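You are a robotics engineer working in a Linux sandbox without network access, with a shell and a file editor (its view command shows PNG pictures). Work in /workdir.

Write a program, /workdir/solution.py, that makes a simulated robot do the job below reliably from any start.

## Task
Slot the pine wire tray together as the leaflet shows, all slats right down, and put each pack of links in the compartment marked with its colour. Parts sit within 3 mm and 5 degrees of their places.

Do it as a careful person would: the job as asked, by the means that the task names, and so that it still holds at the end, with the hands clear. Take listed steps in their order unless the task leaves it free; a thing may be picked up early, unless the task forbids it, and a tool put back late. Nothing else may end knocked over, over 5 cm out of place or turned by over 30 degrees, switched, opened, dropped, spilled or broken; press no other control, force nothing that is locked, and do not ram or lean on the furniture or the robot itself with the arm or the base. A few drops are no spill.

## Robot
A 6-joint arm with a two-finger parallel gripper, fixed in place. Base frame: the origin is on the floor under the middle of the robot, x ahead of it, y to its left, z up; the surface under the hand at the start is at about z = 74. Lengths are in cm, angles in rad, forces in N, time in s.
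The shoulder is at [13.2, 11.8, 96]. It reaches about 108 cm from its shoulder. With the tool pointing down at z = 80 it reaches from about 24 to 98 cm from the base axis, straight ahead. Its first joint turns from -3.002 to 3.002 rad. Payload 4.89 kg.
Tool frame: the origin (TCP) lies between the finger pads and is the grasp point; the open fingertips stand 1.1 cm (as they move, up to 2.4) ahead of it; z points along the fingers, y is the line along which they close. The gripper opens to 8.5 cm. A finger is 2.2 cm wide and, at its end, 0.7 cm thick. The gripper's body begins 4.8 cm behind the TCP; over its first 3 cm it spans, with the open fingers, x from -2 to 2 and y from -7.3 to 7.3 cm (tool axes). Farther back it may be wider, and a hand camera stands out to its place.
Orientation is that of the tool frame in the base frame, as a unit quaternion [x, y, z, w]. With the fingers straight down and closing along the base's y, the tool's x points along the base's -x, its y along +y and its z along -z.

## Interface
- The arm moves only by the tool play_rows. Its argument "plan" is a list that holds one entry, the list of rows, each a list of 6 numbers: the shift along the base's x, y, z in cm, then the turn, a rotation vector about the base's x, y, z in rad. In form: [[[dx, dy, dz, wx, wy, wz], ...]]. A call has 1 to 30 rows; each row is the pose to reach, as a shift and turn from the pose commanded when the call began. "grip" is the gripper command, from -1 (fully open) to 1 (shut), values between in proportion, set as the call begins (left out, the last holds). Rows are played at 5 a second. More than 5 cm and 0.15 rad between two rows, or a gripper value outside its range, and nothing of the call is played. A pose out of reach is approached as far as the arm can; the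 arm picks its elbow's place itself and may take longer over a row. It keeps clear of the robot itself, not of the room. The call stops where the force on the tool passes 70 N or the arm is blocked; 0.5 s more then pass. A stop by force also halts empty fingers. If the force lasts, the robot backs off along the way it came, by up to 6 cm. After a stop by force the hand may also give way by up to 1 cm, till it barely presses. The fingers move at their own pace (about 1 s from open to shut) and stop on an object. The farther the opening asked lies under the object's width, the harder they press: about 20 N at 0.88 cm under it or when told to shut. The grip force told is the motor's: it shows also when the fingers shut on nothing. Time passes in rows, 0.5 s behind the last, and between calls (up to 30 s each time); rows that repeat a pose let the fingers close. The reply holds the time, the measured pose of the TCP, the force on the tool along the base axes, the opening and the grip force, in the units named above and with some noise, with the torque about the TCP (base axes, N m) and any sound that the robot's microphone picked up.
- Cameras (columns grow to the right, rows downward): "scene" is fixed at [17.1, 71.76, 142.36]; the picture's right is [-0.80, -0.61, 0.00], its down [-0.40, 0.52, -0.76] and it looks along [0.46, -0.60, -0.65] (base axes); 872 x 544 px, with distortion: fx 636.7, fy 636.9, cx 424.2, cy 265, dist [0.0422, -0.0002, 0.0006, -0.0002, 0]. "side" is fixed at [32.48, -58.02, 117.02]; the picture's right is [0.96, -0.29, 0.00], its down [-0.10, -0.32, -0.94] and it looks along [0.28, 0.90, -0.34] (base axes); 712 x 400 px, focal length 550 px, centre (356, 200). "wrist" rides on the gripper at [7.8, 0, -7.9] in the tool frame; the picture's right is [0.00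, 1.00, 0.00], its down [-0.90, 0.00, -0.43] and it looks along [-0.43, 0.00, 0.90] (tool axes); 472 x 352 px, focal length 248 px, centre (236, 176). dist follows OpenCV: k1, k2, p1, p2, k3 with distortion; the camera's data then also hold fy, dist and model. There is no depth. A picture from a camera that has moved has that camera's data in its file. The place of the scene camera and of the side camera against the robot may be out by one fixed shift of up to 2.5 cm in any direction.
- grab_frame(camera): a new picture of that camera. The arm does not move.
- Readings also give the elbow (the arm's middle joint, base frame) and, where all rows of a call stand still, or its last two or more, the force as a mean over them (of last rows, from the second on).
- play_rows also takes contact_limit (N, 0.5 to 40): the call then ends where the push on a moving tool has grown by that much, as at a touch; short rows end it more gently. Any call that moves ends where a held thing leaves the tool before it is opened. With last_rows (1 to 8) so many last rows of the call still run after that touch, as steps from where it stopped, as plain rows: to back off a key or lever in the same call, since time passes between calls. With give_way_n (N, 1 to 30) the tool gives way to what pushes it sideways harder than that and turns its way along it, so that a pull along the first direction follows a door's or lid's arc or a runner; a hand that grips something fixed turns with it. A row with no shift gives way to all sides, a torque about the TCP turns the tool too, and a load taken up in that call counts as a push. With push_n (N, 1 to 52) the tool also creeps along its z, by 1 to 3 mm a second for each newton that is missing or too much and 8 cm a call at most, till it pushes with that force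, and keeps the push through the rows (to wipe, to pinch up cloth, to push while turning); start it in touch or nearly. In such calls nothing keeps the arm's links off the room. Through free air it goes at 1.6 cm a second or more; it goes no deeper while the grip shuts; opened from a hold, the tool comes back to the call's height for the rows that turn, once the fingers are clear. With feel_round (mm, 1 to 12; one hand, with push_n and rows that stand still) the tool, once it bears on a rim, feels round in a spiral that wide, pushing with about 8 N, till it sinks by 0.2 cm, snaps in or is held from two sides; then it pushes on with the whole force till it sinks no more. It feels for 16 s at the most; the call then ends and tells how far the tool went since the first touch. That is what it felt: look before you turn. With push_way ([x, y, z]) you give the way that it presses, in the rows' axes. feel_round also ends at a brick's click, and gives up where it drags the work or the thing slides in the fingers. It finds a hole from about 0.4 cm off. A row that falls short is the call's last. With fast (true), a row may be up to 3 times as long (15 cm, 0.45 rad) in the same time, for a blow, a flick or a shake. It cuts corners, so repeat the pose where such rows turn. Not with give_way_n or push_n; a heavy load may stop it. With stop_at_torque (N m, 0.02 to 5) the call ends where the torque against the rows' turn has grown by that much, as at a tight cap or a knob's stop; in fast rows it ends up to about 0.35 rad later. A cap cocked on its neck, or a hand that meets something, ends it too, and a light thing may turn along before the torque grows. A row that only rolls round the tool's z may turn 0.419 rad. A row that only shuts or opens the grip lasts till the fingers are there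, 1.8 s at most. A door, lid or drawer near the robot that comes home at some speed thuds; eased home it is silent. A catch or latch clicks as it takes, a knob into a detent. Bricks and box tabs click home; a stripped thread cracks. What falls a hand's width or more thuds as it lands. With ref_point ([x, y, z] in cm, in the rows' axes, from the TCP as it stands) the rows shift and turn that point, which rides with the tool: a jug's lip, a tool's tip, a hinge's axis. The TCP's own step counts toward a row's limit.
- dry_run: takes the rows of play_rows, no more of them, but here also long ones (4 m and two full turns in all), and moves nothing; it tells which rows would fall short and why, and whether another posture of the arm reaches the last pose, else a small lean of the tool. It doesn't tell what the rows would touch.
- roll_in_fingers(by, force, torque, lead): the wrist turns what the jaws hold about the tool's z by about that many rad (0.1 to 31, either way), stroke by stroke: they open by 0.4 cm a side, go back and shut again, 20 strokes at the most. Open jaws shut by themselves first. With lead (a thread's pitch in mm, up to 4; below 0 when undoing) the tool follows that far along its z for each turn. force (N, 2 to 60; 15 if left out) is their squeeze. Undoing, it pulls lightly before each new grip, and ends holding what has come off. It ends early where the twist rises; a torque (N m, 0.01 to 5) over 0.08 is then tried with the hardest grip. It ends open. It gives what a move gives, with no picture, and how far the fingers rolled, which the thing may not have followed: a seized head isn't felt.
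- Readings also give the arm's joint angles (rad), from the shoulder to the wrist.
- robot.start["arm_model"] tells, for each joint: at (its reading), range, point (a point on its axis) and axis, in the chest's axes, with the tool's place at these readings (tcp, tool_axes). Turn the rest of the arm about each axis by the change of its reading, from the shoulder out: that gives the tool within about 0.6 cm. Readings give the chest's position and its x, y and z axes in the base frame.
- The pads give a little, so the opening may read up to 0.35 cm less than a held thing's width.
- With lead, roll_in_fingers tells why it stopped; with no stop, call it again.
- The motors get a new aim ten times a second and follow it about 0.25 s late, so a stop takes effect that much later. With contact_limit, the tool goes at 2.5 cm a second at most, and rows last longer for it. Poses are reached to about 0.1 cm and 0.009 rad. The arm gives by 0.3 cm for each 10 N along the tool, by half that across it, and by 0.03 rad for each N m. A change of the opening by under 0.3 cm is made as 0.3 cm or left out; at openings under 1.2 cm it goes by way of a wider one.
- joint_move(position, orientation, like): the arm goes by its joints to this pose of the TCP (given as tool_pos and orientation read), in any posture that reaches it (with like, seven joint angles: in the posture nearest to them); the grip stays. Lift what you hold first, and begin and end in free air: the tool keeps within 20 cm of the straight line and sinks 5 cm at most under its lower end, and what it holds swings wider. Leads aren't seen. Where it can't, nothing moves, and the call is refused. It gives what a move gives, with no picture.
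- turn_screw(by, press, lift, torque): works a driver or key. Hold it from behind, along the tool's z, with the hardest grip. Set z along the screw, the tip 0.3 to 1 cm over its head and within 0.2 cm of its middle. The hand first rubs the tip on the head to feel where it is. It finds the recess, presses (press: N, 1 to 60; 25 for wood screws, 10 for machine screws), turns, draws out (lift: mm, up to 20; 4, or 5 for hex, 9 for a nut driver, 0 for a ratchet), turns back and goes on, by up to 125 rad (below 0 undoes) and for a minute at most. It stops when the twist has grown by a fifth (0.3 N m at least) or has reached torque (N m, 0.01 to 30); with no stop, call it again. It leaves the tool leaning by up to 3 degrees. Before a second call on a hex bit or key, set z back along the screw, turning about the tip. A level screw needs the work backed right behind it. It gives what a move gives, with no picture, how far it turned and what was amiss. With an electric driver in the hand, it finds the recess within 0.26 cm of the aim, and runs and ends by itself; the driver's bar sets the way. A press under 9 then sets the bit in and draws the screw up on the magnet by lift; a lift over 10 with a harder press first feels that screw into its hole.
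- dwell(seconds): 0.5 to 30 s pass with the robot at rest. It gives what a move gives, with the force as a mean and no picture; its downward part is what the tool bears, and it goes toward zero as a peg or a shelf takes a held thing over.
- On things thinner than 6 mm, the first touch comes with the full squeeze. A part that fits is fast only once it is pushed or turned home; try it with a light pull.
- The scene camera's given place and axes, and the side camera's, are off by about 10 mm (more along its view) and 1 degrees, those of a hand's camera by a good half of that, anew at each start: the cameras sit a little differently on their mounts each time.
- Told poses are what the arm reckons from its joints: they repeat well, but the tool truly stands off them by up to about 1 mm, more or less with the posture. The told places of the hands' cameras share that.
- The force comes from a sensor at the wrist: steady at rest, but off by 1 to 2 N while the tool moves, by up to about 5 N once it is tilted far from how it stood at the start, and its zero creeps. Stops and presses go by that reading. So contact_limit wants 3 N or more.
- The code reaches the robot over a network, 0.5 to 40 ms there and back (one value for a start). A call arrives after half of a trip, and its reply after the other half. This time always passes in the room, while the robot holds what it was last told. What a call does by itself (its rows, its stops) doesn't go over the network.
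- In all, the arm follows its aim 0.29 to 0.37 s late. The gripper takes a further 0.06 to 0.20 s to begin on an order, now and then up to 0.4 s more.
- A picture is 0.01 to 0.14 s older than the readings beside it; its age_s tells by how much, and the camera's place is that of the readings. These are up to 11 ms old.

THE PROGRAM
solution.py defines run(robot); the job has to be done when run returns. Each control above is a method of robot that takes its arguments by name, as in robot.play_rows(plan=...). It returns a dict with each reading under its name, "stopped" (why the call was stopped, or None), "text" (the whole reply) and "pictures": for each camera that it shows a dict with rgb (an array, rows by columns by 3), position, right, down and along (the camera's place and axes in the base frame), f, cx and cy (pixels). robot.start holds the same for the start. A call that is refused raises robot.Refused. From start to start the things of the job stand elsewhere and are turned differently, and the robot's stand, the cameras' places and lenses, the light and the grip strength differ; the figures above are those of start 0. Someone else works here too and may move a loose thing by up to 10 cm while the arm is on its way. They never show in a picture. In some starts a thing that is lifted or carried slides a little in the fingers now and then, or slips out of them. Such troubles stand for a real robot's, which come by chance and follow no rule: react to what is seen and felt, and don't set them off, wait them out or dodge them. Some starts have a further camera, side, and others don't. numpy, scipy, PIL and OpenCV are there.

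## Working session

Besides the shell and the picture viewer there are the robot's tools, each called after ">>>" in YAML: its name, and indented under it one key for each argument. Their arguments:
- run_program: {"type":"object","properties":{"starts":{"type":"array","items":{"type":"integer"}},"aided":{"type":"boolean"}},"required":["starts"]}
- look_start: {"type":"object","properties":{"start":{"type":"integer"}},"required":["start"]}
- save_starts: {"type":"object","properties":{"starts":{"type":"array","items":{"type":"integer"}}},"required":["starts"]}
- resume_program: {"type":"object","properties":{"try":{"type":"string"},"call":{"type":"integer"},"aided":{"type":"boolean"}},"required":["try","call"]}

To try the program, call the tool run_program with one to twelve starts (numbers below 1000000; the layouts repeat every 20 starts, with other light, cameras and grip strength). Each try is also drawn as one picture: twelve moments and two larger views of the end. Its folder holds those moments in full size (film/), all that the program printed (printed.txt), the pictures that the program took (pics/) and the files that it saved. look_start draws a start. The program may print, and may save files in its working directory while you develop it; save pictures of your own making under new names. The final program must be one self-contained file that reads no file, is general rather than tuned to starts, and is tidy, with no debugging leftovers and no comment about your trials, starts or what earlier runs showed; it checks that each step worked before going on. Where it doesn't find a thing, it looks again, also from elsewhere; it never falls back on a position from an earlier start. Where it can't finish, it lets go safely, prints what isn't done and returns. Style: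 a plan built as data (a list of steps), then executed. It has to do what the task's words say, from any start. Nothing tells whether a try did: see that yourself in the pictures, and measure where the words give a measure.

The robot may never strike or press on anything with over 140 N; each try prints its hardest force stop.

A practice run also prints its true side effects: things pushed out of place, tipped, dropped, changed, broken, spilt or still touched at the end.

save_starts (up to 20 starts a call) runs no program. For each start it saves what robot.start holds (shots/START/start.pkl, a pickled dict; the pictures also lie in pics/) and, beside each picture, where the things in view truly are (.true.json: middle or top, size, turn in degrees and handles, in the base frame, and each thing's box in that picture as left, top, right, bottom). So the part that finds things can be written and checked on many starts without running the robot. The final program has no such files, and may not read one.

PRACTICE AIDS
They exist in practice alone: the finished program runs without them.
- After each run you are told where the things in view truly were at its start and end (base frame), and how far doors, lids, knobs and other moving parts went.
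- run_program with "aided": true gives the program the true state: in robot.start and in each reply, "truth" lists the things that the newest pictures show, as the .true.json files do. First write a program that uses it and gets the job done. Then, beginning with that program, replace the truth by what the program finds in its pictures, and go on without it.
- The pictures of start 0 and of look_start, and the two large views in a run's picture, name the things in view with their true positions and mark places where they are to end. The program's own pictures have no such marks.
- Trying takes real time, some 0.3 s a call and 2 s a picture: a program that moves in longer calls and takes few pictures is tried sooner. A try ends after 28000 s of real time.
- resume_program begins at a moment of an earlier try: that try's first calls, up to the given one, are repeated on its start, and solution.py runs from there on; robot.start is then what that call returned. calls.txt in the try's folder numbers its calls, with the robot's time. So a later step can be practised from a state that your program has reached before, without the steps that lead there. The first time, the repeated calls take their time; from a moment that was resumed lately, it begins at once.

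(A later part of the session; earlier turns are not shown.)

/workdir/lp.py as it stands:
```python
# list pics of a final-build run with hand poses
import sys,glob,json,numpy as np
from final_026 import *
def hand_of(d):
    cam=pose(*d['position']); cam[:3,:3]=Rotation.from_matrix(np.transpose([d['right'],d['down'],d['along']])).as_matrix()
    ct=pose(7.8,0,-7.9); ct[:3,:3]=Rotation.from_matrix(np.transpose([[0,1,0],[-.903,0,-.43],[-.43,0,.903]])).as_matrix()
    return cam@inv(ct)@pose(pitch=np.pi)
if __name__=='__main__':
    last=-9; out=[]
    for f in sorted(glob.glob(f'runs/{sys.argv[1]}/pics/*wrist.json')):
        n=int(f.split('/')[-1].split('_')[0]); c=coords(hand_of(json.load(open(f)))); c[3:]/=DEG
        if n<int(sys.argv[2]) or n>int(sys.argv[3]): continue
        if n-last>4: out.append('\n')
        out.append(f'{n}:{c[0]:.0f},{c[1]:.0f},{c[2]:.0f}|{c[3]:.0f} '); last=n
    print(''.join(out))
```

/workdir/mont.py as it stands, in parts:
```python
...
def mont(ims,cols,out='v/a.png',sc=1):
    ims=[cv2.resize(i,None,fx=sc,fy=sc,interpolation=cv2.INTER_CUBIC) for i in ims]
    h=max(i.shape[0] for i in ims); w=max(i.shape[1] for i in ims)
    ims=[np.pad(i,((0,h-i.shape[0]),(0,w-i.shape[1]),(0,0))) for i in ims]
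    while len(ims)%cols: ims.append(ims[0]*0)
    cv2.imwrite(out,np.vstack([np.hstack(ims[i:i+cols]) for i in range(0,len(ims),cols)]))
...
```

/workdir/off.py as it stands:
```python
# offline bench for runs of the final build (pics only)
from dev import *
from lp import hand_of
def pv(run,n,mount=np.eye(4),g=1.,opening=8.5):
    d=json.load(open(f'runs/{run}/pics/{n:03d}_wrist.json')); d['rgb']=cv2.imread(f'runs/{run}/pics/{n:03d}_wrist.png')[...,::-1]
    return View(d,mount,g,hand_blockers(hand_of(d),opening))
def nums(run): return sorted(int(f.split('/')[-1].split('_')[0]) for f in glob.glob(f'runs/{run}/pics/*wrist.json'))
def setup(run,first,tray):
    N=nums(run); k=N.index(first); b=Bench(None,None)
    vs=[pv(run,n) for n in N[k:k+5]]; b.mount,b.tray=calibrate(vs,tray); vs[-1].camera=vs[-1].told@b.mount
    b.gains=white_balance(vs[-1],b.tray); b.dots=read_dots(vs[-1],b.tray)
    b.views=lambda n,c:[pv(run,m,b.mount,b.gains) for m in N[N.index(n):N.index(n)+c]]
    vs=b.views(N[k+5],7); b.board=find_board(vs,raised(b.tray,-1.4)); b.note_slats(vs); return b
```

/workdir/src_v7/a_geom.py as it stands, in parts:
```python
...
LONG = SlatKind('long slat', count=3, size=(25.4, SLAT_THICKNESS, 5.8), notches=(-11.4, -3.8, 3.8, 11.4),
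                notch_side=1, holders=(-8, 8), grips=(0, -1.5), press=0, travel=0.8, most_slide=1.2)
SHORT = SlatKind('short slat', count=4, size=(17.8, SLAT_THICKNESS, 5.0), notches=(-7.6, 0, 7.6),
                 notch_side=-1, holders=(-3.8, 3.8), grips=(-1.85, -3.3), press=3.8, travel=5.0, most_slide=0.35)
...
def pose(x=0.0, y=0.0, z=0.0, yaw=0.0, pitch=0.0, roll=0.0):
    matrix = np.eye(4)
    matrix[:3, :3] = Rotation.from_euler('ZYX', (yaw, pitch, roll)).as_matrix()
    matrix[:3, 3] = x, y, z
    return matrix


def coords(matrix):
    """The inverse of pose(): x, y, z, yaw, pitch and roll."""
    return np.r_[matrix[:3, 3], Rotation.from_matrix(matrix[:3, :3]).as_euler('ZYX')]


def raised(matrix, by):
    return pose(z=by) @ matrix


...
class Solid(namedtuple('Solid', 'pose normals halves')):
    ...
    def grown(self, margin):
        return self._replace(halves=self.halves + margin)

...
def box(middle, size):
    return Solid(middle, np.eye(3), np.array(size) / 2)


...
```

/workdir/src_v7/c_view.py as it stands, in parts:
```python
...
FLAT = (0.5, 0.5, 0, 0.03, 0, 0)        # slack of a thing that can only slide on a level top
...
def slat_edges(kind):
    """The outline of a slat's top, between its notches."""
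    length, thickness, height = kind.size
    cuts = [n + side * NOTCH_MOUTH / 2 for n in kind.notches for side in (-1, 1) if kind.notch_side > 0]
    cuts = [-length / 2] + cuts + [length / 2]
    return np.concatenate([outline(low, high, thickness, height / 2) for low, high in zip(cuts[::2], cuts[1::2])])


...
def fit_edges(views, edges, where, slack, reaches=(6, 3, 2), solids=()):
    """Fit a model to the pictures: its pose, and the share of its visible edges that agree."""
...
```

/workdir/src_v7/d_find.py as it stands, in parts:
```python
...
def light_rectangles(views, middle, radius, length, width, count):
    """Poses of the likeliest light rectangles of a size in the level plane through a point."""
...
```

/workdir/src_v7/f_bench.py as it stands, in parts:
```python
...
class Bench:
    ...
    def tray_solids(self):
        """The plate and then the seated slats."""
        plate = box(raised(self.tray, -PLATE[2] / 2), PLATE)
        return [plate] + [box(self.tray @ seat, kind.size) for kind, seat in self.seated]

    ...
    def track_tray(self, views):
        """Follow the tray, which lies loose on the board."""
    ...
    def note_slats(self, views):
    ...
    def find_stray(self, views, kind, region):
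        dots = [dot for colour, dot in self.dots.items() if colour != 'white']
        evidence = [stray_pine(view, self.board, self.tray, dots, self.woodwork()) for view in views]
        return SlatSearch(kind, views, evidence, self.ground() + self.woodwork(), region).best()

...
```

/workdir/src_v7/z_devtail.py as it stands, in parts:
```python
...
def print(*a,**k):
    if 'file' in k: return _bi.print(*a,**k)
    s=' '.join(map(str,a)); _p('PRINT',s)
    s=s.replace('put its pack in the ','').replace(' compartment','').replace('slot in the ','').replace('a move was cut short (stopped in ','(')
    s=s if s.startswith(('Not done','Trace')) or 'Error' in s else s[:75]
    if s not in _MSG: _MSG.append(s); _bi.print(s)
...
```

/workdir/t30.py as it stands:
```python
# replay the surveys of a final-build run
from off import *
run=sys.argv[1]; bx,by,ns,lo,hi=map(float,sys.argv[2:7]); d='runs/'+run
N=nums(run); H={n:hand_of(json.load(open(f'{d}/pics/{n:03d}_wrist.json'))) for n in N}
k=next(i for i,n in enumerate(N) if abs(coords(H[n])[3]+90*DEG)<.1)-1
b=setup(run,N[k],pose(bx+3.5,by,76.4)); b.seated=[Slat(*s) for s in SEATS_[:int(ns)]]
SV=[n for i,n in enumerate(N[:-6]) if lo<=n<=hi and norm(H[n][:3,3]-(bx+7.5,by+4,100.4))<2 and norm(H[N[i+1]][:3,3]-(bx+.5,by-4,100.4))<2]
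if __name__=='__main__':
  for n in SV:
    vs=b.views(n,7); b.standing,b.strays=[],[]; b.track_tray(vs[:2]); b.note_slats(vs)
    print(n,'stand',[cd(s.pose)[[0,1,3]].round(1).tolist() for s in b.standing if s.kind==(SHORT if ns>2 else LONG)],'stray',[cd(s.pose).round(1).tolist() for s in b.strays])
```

```bash
cd /workdir; cat > t31.py <<'E'
import sys; sys.argv=['','039_start1537',64.5,16,6,150,520]
from t30 import *
vs=b.views(297,7); b.standing=[]
for top in light_rectangles(vs,b.board[:3,3]+(0,0,5),42,17.8,.6,14):
    w,a=fit_edges(vs,slat_edges(SHORT),raised(top,-2.5),FLAT,(3,2),b.tray_solids()); print(cd(w)[[0,1,3]],round(a,2),end='; ')
w,a=fit_edges(vs,slat_edges(SHORT),pose(66.2,49.1,77.5),FLAT,(3,2),b.tray_solids()); print('\n',cd(w),a)
mont([np.uint8(v.rgb[...,::-1]) for v in vs[5:]],2)
E
python t31.py; python lp.py 039_start1588 80 330 | cut -c1-130 | head -24
```

```text
[68.12  4.18  0.89] 0.45; [68.62 19.98  0.36] 0.43; [68.22 11.47 90.18] 0.54; [66.21 49.1   0.36] 0.56; [ 76.24  12.89 -89.81] 0.94; [ 47.32  29.43 -89.89] 0.48; [60.64 11.32 89.93] 0.46; [69.04 27.64  2.78] 0.4; [ 60.66  21.61 -89.43] 0.52; [ 62.53  38.65 -11.52] 0.16; [ 68.19  21.65 -89.83] 0.33; [77.8   4.42  2.27] 0.3; [86.4  -6.56 84.79] 0.46; [ 71.02  35.58 -88.96] 0.21; 
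 [66.21 49.1  77.5   0.36  0.    0.  ] 0.5571428571428572

90:87,27,90|-90 
95:87,27,82|-90 
110:77,54,89|-0 
123:79,24,90|90 127:79,24,82|90 
155:88,28,100|0 157:85,22,100|0 159:82,2,100|0 161:70,9,100|0 163:70,26,100|0 165:70,43,100|0 167:78,47,100|0 
177:72,26,96|4 180:83,27,96|4 182:76,35,96|4 184:82,45,96|4 186:71,44,96|4 
206:60,51,95|-90 208:60,40,95|-90 211:69,46,95|-90 213:78,40,95|-90 215:78,51,95|-90 217:88,28,100|0 219:85,22,100|0 221:82,2,100|
258:60,41,95|-90 260:60,30,95|-90 263:69,36,95|-90 265:78,30,95|-90 267:78,41,95|-90 269:88,28,100|0 271:85,22,100|0 273:82,2,100|
310:59,51,95|-90 312:60,40,95|-90 314:68,46,95|-90 316:78,40,95|-90 318:77,51,95|-90 321:88,28,100|0 323:85,22,100|0 325:82,2,100|
```

View /workdir/v/a.png

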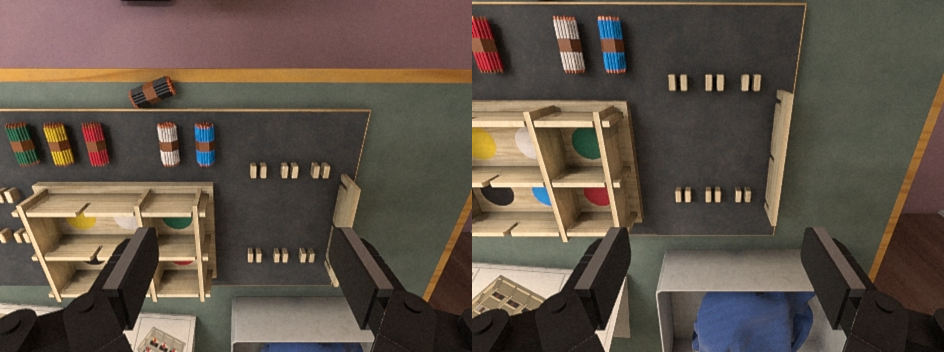

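```bash
cd /workdir; cat > t32.py <<'E'
import sys; sys.argv=['','039_start1588',84.5,26,2,150,520]
from t30 import *
print(cd(b.tray),cd(b.board))
for s,c in ((155,177),(None,206),(217,None),(None,258),(269,None)):
    if s:
        vs=b.views(s,7); b.standing,b.strays=[],[]; b.track_tray(vs[:2]); b.note_slats(vs); print(s,cd(b.tray),len(b.standing),[cd(x.pose) for x in b.strays]); rough=b.strays[0].pose; b.strays=[]
    if c:
        vs=b.views(c,5); h=H[N[N.index(c)+2]]; w=b.find_stray(vs,LONG,box(pose(*h[:2,3],76,coords(h)[3]),(26,7,5)).grown(2)); print(c,None if w is None else cd(w))
P='runs/039_start1588/pics/%03d_wrist.png'
mont([cv2.imread(P%n) for n in (110,123,127,182,211,263)],3,sc=.95)
E
python t32.py; python lp.py 039_start1588 216 258 | cut -c1-330
```

```text
[87.97 25.97 76.4  -0.07  0.    0.  ] [84.57 25.97 75.   -0.07  0.    0.  ]
155 [87.9  25.93 76.4  -0.48  0.    0.  ] 4 [array([86.91, 41.49, 76.03,  4.2 ,  0.33, 75.75])]
177 [86.9  41.44 76.02  4.51  0.31 75.11]
206 [ 65.78  45.96  74.88  79.92  -1.52 -97.73]
217 [87.89 25.93 76.4  -0.5   0.    0.  ] 4 [array([ 68.09,  49.26,  77.6 ,  79.24,  -1.79, -24.71])]
258 [ 65.12  36.03  74.86 -84.12  -0.31 102.16]
269 [87.89 25.93 76.4  -0.52  0.    0.  ] 4 []

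217:88,28,100|0 219:85,22,100|0 221:82,2,100|0 224:70,9,100|0 226:70,26,100|0 228:70,43,100|0 230:78,47,100|0 233:59,55,98|-101 235:57,44,98|-101 237:67,48,98|-101 239:74,41,98|-101 241:76,51,98|-101 
258:60,41,95|-90 Traceback (most recent call last):
  File "/workdir/t32.py", line 6, in <module>
    vs=b.views(s,7); b.standing,b.strays=[],[]; b.track_tray(vs[:2]); b.note_slats(vs); print(s,cd(b.tray),len(b.standing),[cd(x.pose) for x in b.strays]); rough=b.strays[0].pose; b.strays=[]
                                                                                                                                                                  ~~~~~~~~^^^
IndexError: list index out of range
```

View /workdir/v/a.png

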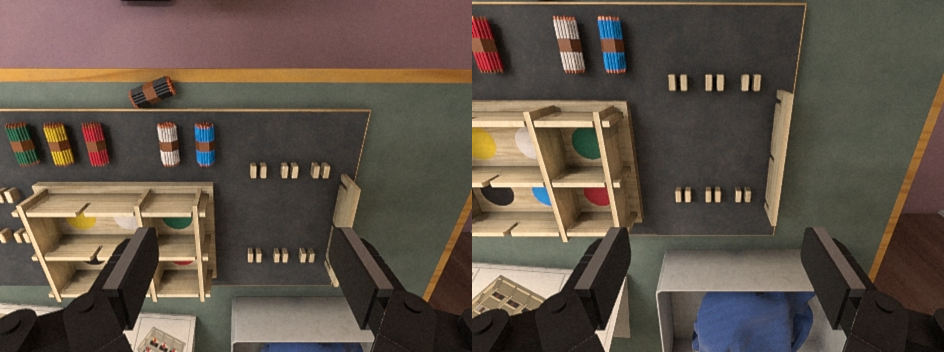

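```bash
cd /workdir && ls && wc -l src/*.py && cat src/f_bench.py
```

```text
M.pkl
P.pkl
P37.pkl
Q1.pkl
Q2.pkl
Q3.pkl
R21.pkl
S.pkl
aided2.py
an1.py
an2.py
an3.py
an4.py
an5.py
base.py
build.sh
cal0.npy
cal0.py
chk.py
dev.py
e1.py
e2.py
e3.py
e4.py
e5.py
e_pack_old.py
ed1.py
ed2.py
ed3.py
ed4.py
ed5.py
ed6.py
exp1.py
exp2.py
exp3.py
exp4.py
exp_head.py
final_026.py
final_034.py
final_037.py
final_039.py
lg.sh
lg2.sh
ll.py
lp.py
mk2.py
mk_setup.py
mkres.py
mont.py
o1.txt
o2.txt
off.py
out.txt
pics
rect.py
runs
shots
show.py
solution.py
src
src_old
src_v2
src_v3
src_v4
src_v5
src_v6
src_v7
start0
sub.py
t1.py
t10.py
t11.py
t12.py
t13.py
t14.py
t15.py
t16.py
t17.py
t18.py
t19.py
t2.py
t20.py
t21.py
t22.py
t23.py
t24.py
t25.py
t26.py
t27.py
t28.py
t29.py
t3.py
t30.py
t31.py
t32.py
t4.py
t5.py
t6.py
t7.py
t8.py
t9.py
v
  139 src/a_geom.py
  156 src/b_arm.py
  182 src/c_view.py
  186 src/d_find.py
  117 src/e_pack.py
  260 src/f_bench.py
  627 src/g_job.py
   63 src/z_devtail.py
 1730 total
# ------------------------------------------------------------------------ the bench, as seen

Slat = namedtuple('Slat', 'kind pose')


class Bench:
    """What is known of where everything stands, and the looking that keeps it true."""

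    def __init__(self, robot, arm):
        self.robot, self.arm = robot, arm
        self.mount, self.gains = np.eye(4), 1.0
        self.tray = pose(z=TABLE_HEIGHT + BOARD[2] + PLATE[2])
        self.board = None
        self.dots = {}
        self.holders = []               # the blocks that the slats came in, in the board's frame
        self.standing = []              # slats that stand upright on the board
        self.strays = []                # slats that have come to rest in any other way
        self.seated = []                # slats in the tray, in the tray's frame
        self.packs = {}
        self.upended = []               # packs that stand on end

    def ground(self):
        """The board and the table."""
        return [box(raised(self.board, -BOARD[2] / 2), BOARD), box(raised(self.board, -BOARD[2] - 5), (300, 300, 10))]

    def tray_solids(self):
        """The plate and then the seated slats."""
        plate = box(raised(self.tray, -PLATE[2] / 2), PLATE)
        return [plate] + [box(self.tray @ seat, kind.size) for kind, seat in self.seated]

    def woodwork(self):
        return (self.tray_solids() + [box(self.board @ holder, HOLDER) for holder in self.holders]
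                + [box(where, kind.size) for kind, where in self.standing + self.strays])

    def things(self):
        return (self.woodwork() + [pack_solid(where) for where in self.packs.values()]
                + [box(where, UPENDED_PACK) for where in self.upended])

    def missing(self, kind):
        return kind.count - sum(slat.kind == kind for slat in self.standing + self.strays + self.seated)

    def colour_at(self, seat):
        return min(self.dots, key=lambda colour: norm(self.dots[colour] - seat[:2, 3]))

    def in_tray(self, where):
        return box(raised(self.tray, WALL_HEIGHT / 2), (15.2, 22.8, WALL_HEIGHT + 1)).distance(where[:3, 3]) < 0

    def lies_across_tray(self, slat):
        return box(self.tray, (*PLATE[:2], 40)).distance(carried(slat.pose, solid_points(slat.kind.size, 1))).min() < 1

    def rise(self, hang=4.5):
        """Lift the hand till what hangs under its TCP clears everything; the height needed."""
        height = max(self.tray[2, 3] + WALL_HEIGHT, *(solid.top for solid in self.woodwork())) + hang + 1.5
        if self.arm.aim[2, 3] < height - 0.1:
            self.arm.move(self.arm.within_reach(at_height(self.arm.aim, height)), pace=2.0)
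        return height

    def travel(self, hand, hang=4.5, **how):
        """Take the hand over everything to a pose, or to a safe height above it; never far tilted on the way."""
        height = max(hand[2, 3], self.rise(hang))
        upright = [pose(*coords(end)[:4]) for end in (self.arm.aim, hand) if end[2, 2] < np.cos(25 * DEG)]
        for stop in upright + [hand]:
            self.arm.move(self.arm.within_reach(at_height(stop, height)), rest=2, **how)

    def snap(self):
        picture = self.robot.grab_frame(camera='wrist')['pictures']['wrist']
        return View(picture, self.mount, self.gains, hand_blockers(self.arm.hand, self.arm.opening))

    def look(self, hand):
        self.travel(hand, pace=4.0, grip=grip_for(FULLY_OPEN))
        return self.snap()

    def look_round(self, height, places):
        """Views with the hand at some places round the middle of the tray."""
        return [self.look(pose(*self.tray[:3, 3]) @ pose(*place, height)) for place in places]

    def look_at(self, where, height, places):
        """Views along a thing's length, with the hand over it and at places ahead and aside."""
        x, y, z, yaw = coords(where)[:4]
        rows = [[pose(x, y, z, yaw + turn) @ pose(*place, height) for place in places]
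                for turn in (-np.pi, 0, np.pi) if abs(yaw + turn) < 110 * DEG]
        hands = min(rows, key=lambda row: max(map(self.arm.stretch, row)))
        farthest = max(hands, key=self.arm.stretch)
        return [self.look(self.arm.within_reach(farthest) @ inv(farthest) @ hand) for hand in hands]

    def wide_views(self):
        """Views in which to seek the plate: the fixed cameras first, then from here and there."""
        for y in (None, 0, 30, -30, 55):
            if y is not None:
                yield self.look(pose(52, y, TABLE_HEIGHT + 38))
            for camera in self.robot.start['pictures']:
                if camera != 'wrist':
                    yield View(self.robot.grab_frame(camera=camera)['pictures'][camera])

    def find_plate(self):
        for view in self.wide_views():
            rough = spot_plate(view, (60, 0, self.tray[2, 3]), 70)
            if rough is not None:
                x, y, z = *rough[:2, 3], self.tray[2, 3]
                near = spot_plate(self.look(pose(x - 5, y, z + 24)), (x, y, z), 15)
                if near is not None:
                    self.tray = near
                    return
        raise Setback('the floor plate was not found')

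    def calibrate_camera(self):
        middle = self.tray[:3, 3]
        views = [self.look(pose(*middle, yaw * DEG) @ pose(ahead, 0, height))
                 for yaw, ahead, height in ((0, 2, 12), (-90, 1, 19), (90, 2, 12), (90, 1, 20), (0, -3, 24))]
        result = calibrate(views, self.tray)
        if result is None:
            raise Setback('the views of the floor plate do not agree')
        self.mount, self.tray = result
        views[-1].camera = views[-1].told @ self.mount
        self.gains = white_balance(views[-1], self.tray)
        self.dots = read_dots(views[-1], self.tray)

    def tray_edges(self):
        edges = [plate_edges()]
        for kind, seat in self.seated:
            top = slat_edges(kind)
            edges.append(np.stack([carried(seat, top[:, 0]), top[:, 1] @ seat[:3, :3].T], 1))
        return np.concatenate(edges)

    def track_tray(self, views):
        """Follow the tray, which lies loose on the board."""
        fits = [fit_edges(views, self.tray_edges(), self.tray, FLAT, reaches, self.things())
                for reaches in ((5, 2), (24, 12, 6, 3, 2))]
        where, agreeing = max(fits, key=lambda fit: fit[1])
        if agreeing < 0.35:
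            raise Setback('the tray is not where it was')
        self.tray = where

    def survey(self):
        """Look the whole board over and note the tray, every loose slat and every pack."""
        self.rise(hang=12)
        views = self.look_round(24, ((4, 4), (-3, -4), (-6, -24), (-18, -17), (-18, 0), (-18, 17), (-6, 24)))
        board = find_board(views, raised(self.tray, -PLATE[2]) if self.board is None else self.board)
        self.board = self.board if board is None else board
        if self.board is None:
            raise Setback('the board was not found')
        self.standing, self.strays, self.upended = [], [], []
        self.tray = seek_edges(views[:2], self.tray_edges(), self.tray)
        self.track_tray(views[:2])
        self.note_slats(views)
        self.note_packs(views)

    def note_slats(self, views):
        for kind in (LONG, SHORT):
            known = self.tray_solids() + [box(where, other.size).grown(0.8) for other, where in self.standing]
            found = find_standing_slats(views, kind, self.board[:3, 3], 42, known) if self.missing(kind) else []
            self.standing += [Slat(kind, where) for where in found[:self.missing(kind)]]
        self.holders = self.holders or [inv(self.board) @ where @ pose(along, 0, (HOLDER[2] - kind.size[2]) / 2)
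                                        for kind, where in self.standing for along in kind.holders]
        for kind in (LONG, SHORT):
            for _ in range(self.missing(kind)):
                where = self.find_stray(views, kind, box(raised(self.board, 5), (BOARD[0], BOARD[1] + 10, 12)))
                if where is not None:
                    self.strays.append(Slat(kind, where))

    def note_packs(self, views):
        measured, radius = 0, 42
        middle = carried(self.board, (BOARD[0] / 2 - radius, 0, PACK_HEIGHT / 2))
        for colour in self.dots:
            clearest, rough = clearest_views(views, colour, middle, radius)
            if rough is not None:
                measured += self.note_pack(clearest, colour, rough, 8)
        if measured < len(self.dots) and len(self.seated) == LONG.count + SHORT.count:
            self.upended = list(islice(self.scan_for_upended(), 1))

    def scan_for_upended(self):
        """Pass low over the tray and what lies before it, and tell each pack seen standing on end."""
        for place in product((5, -1, 11, -7, -13, -19), (-15, -7.5, 0, 7.5, 15)):
            view, = self.look_round(14, [place])
            for top in self.tray_solids()[:1] + self.ground():
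                where = spot_upended_pack(view, at_height(self.arm.hand, top.top)[:3, 3])
                if where is not None and self.floor_height(where[:3, 3]) == top.top:
                    yield where

    def find_stray(self, views, kind, region):
        dots = [dot for colour, dot in self.dots.items() if colour != 'white']
        evidence = [stray_pine(view, self.board, self.tray, dots, self.woodwork()) for view in views]
        return SlatSearch(kind, views, evidence, self.ground() + self.woodwork(), region).best()

    def strike_off(self, slat):
        self.standing = [other for other in self.standing if other is not slat]
        self.strays = [other for other in self.strays if other is not slat]

    def locate_stray(self, slat):
        """Take a slat off the lists; its pose, any way up, from a closer look all round it."""
        self.strike_off(slat)
        kind, rough = slat
        views = self.look_at(rough, 20, ((-5, -9), (6, -9), (0, 0), (6, 9), (-5, 9)))
        where = self.find_stray(views, kind, box(rough, kind.size).grown(3))
        if where is None:
            raise Setback(f'the {kind.name} is not where it was')
        return where

    def locate_standing(self, slat):
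        """Take a standing slat off the list; its exact pose, seen from straight in line with it."""
        self.strike_off(slat)
        kind, rough = slat
        over = raised(rough if rough[0, 0] > 0 else rough @ HALF_TURN, 11)
        in_line = [over @ pose(ahead) for ahead in (0, -2, -4, -6, 2, 4)]
        view = self.look(min(in_line, key=lambda hand: max(self.arm.stretch(hand), MOST_STRETCH)))
        where, agreeing = fit_edges([view], slat_edges(kind), rough, FLAT, solids=self.things())
        if agreeing < 0.45:
            raise Setback(f'the {kind.name} is not where it was')
        return where

    def measure_pack(self, views, colour, rough, radius):
        """The pose of a pack near a place, or None; at rest on what is under it, unless it is clearly higher."""
        where = find_pack(views, colour, rough[:3, 3], radius, self.tray_solids())
        if where is not None and where[2, 3] < self.at_rest(where)[2, 3] + 0.18:
            where, _ = fit_pack(views, colour, self.at_rest(where), LYING, self.tray_solids())
        return where

    def floor_height(self, points):
        """The height of the plate, the board or the table, whichever lies under each point."""
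        return np.max([solid.top * solid.lies_under(points) for solid in self.tray_solids()[:1] + self.ground()], 0)

    def at_rest(self, where):
        """The pose in which a pack rests at a place: flat, or propped on the edge of the board or the plate."""
        x, y, _, yaw = coords(where)[:4]
        keel = [(along, 0, -PACK_HEIGHT / 2) for along in spread(-2.6, 2.6, 0.1)]
        rests = []
        for pitch in np.arange(-24, 25, 2) * DEG:
            under = carried(pose(x, y, 0, yaw, pitch), keel)
            rests.append(pose(x, y, max(self.floor_height(under) - under[:, 2]), yaw, pitch))
        return min(rests, key=lambda rest: rest[2, 3])

    def lies_flat(self, where):
        return where[2, 3] < self.floor_height(where[:3, 3]) + PACK_HEIGHT / 2 + 0.05

    def note_pack(self, views, colour, rough, radius):
        """Note a pack's pose; whether the views gave it exactly."""
        exact = self.measure_pack(views, colour, rough, radius)
        self.packs[colour] = rough if exact is None else exact
        return exact is not None

    def locate_pack(self, colour):
        """Take a pack off the list; its exact pose, from more sides if need be.  Its neighbours are measured too."""
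        if colour not in self.packs:
            raise Setback(f'the {colour} pack was not found')
        rough, views = self.packs.pop(colour), []
        aside = 2.5 if self.in_tray(rough) else 5
        for places in (((6, -aside), (6, aside)), ((7, 0), (0, 0))):
            views += self.look_at(rough, 12, places)
            if self.in_tray(rough):
                self.track_tray(views)
            clearest, _ = clearest_views(views, colour, rough[:3, 3], 12)
            where = self.measure_pack(clearest, colour, rough, 12)
            if where is not None and norm((where - rough)[:2, 3]) < 3.5:
                for other, near in self.packs.items():
                    if norm((near - where)[:2, 3]) < 10 and not self.in_tray(near):
                        self.note_pack(views[:2], other, near, 12)
                return where
        raise Setback(f'the {colour} pack is not where it was')
```

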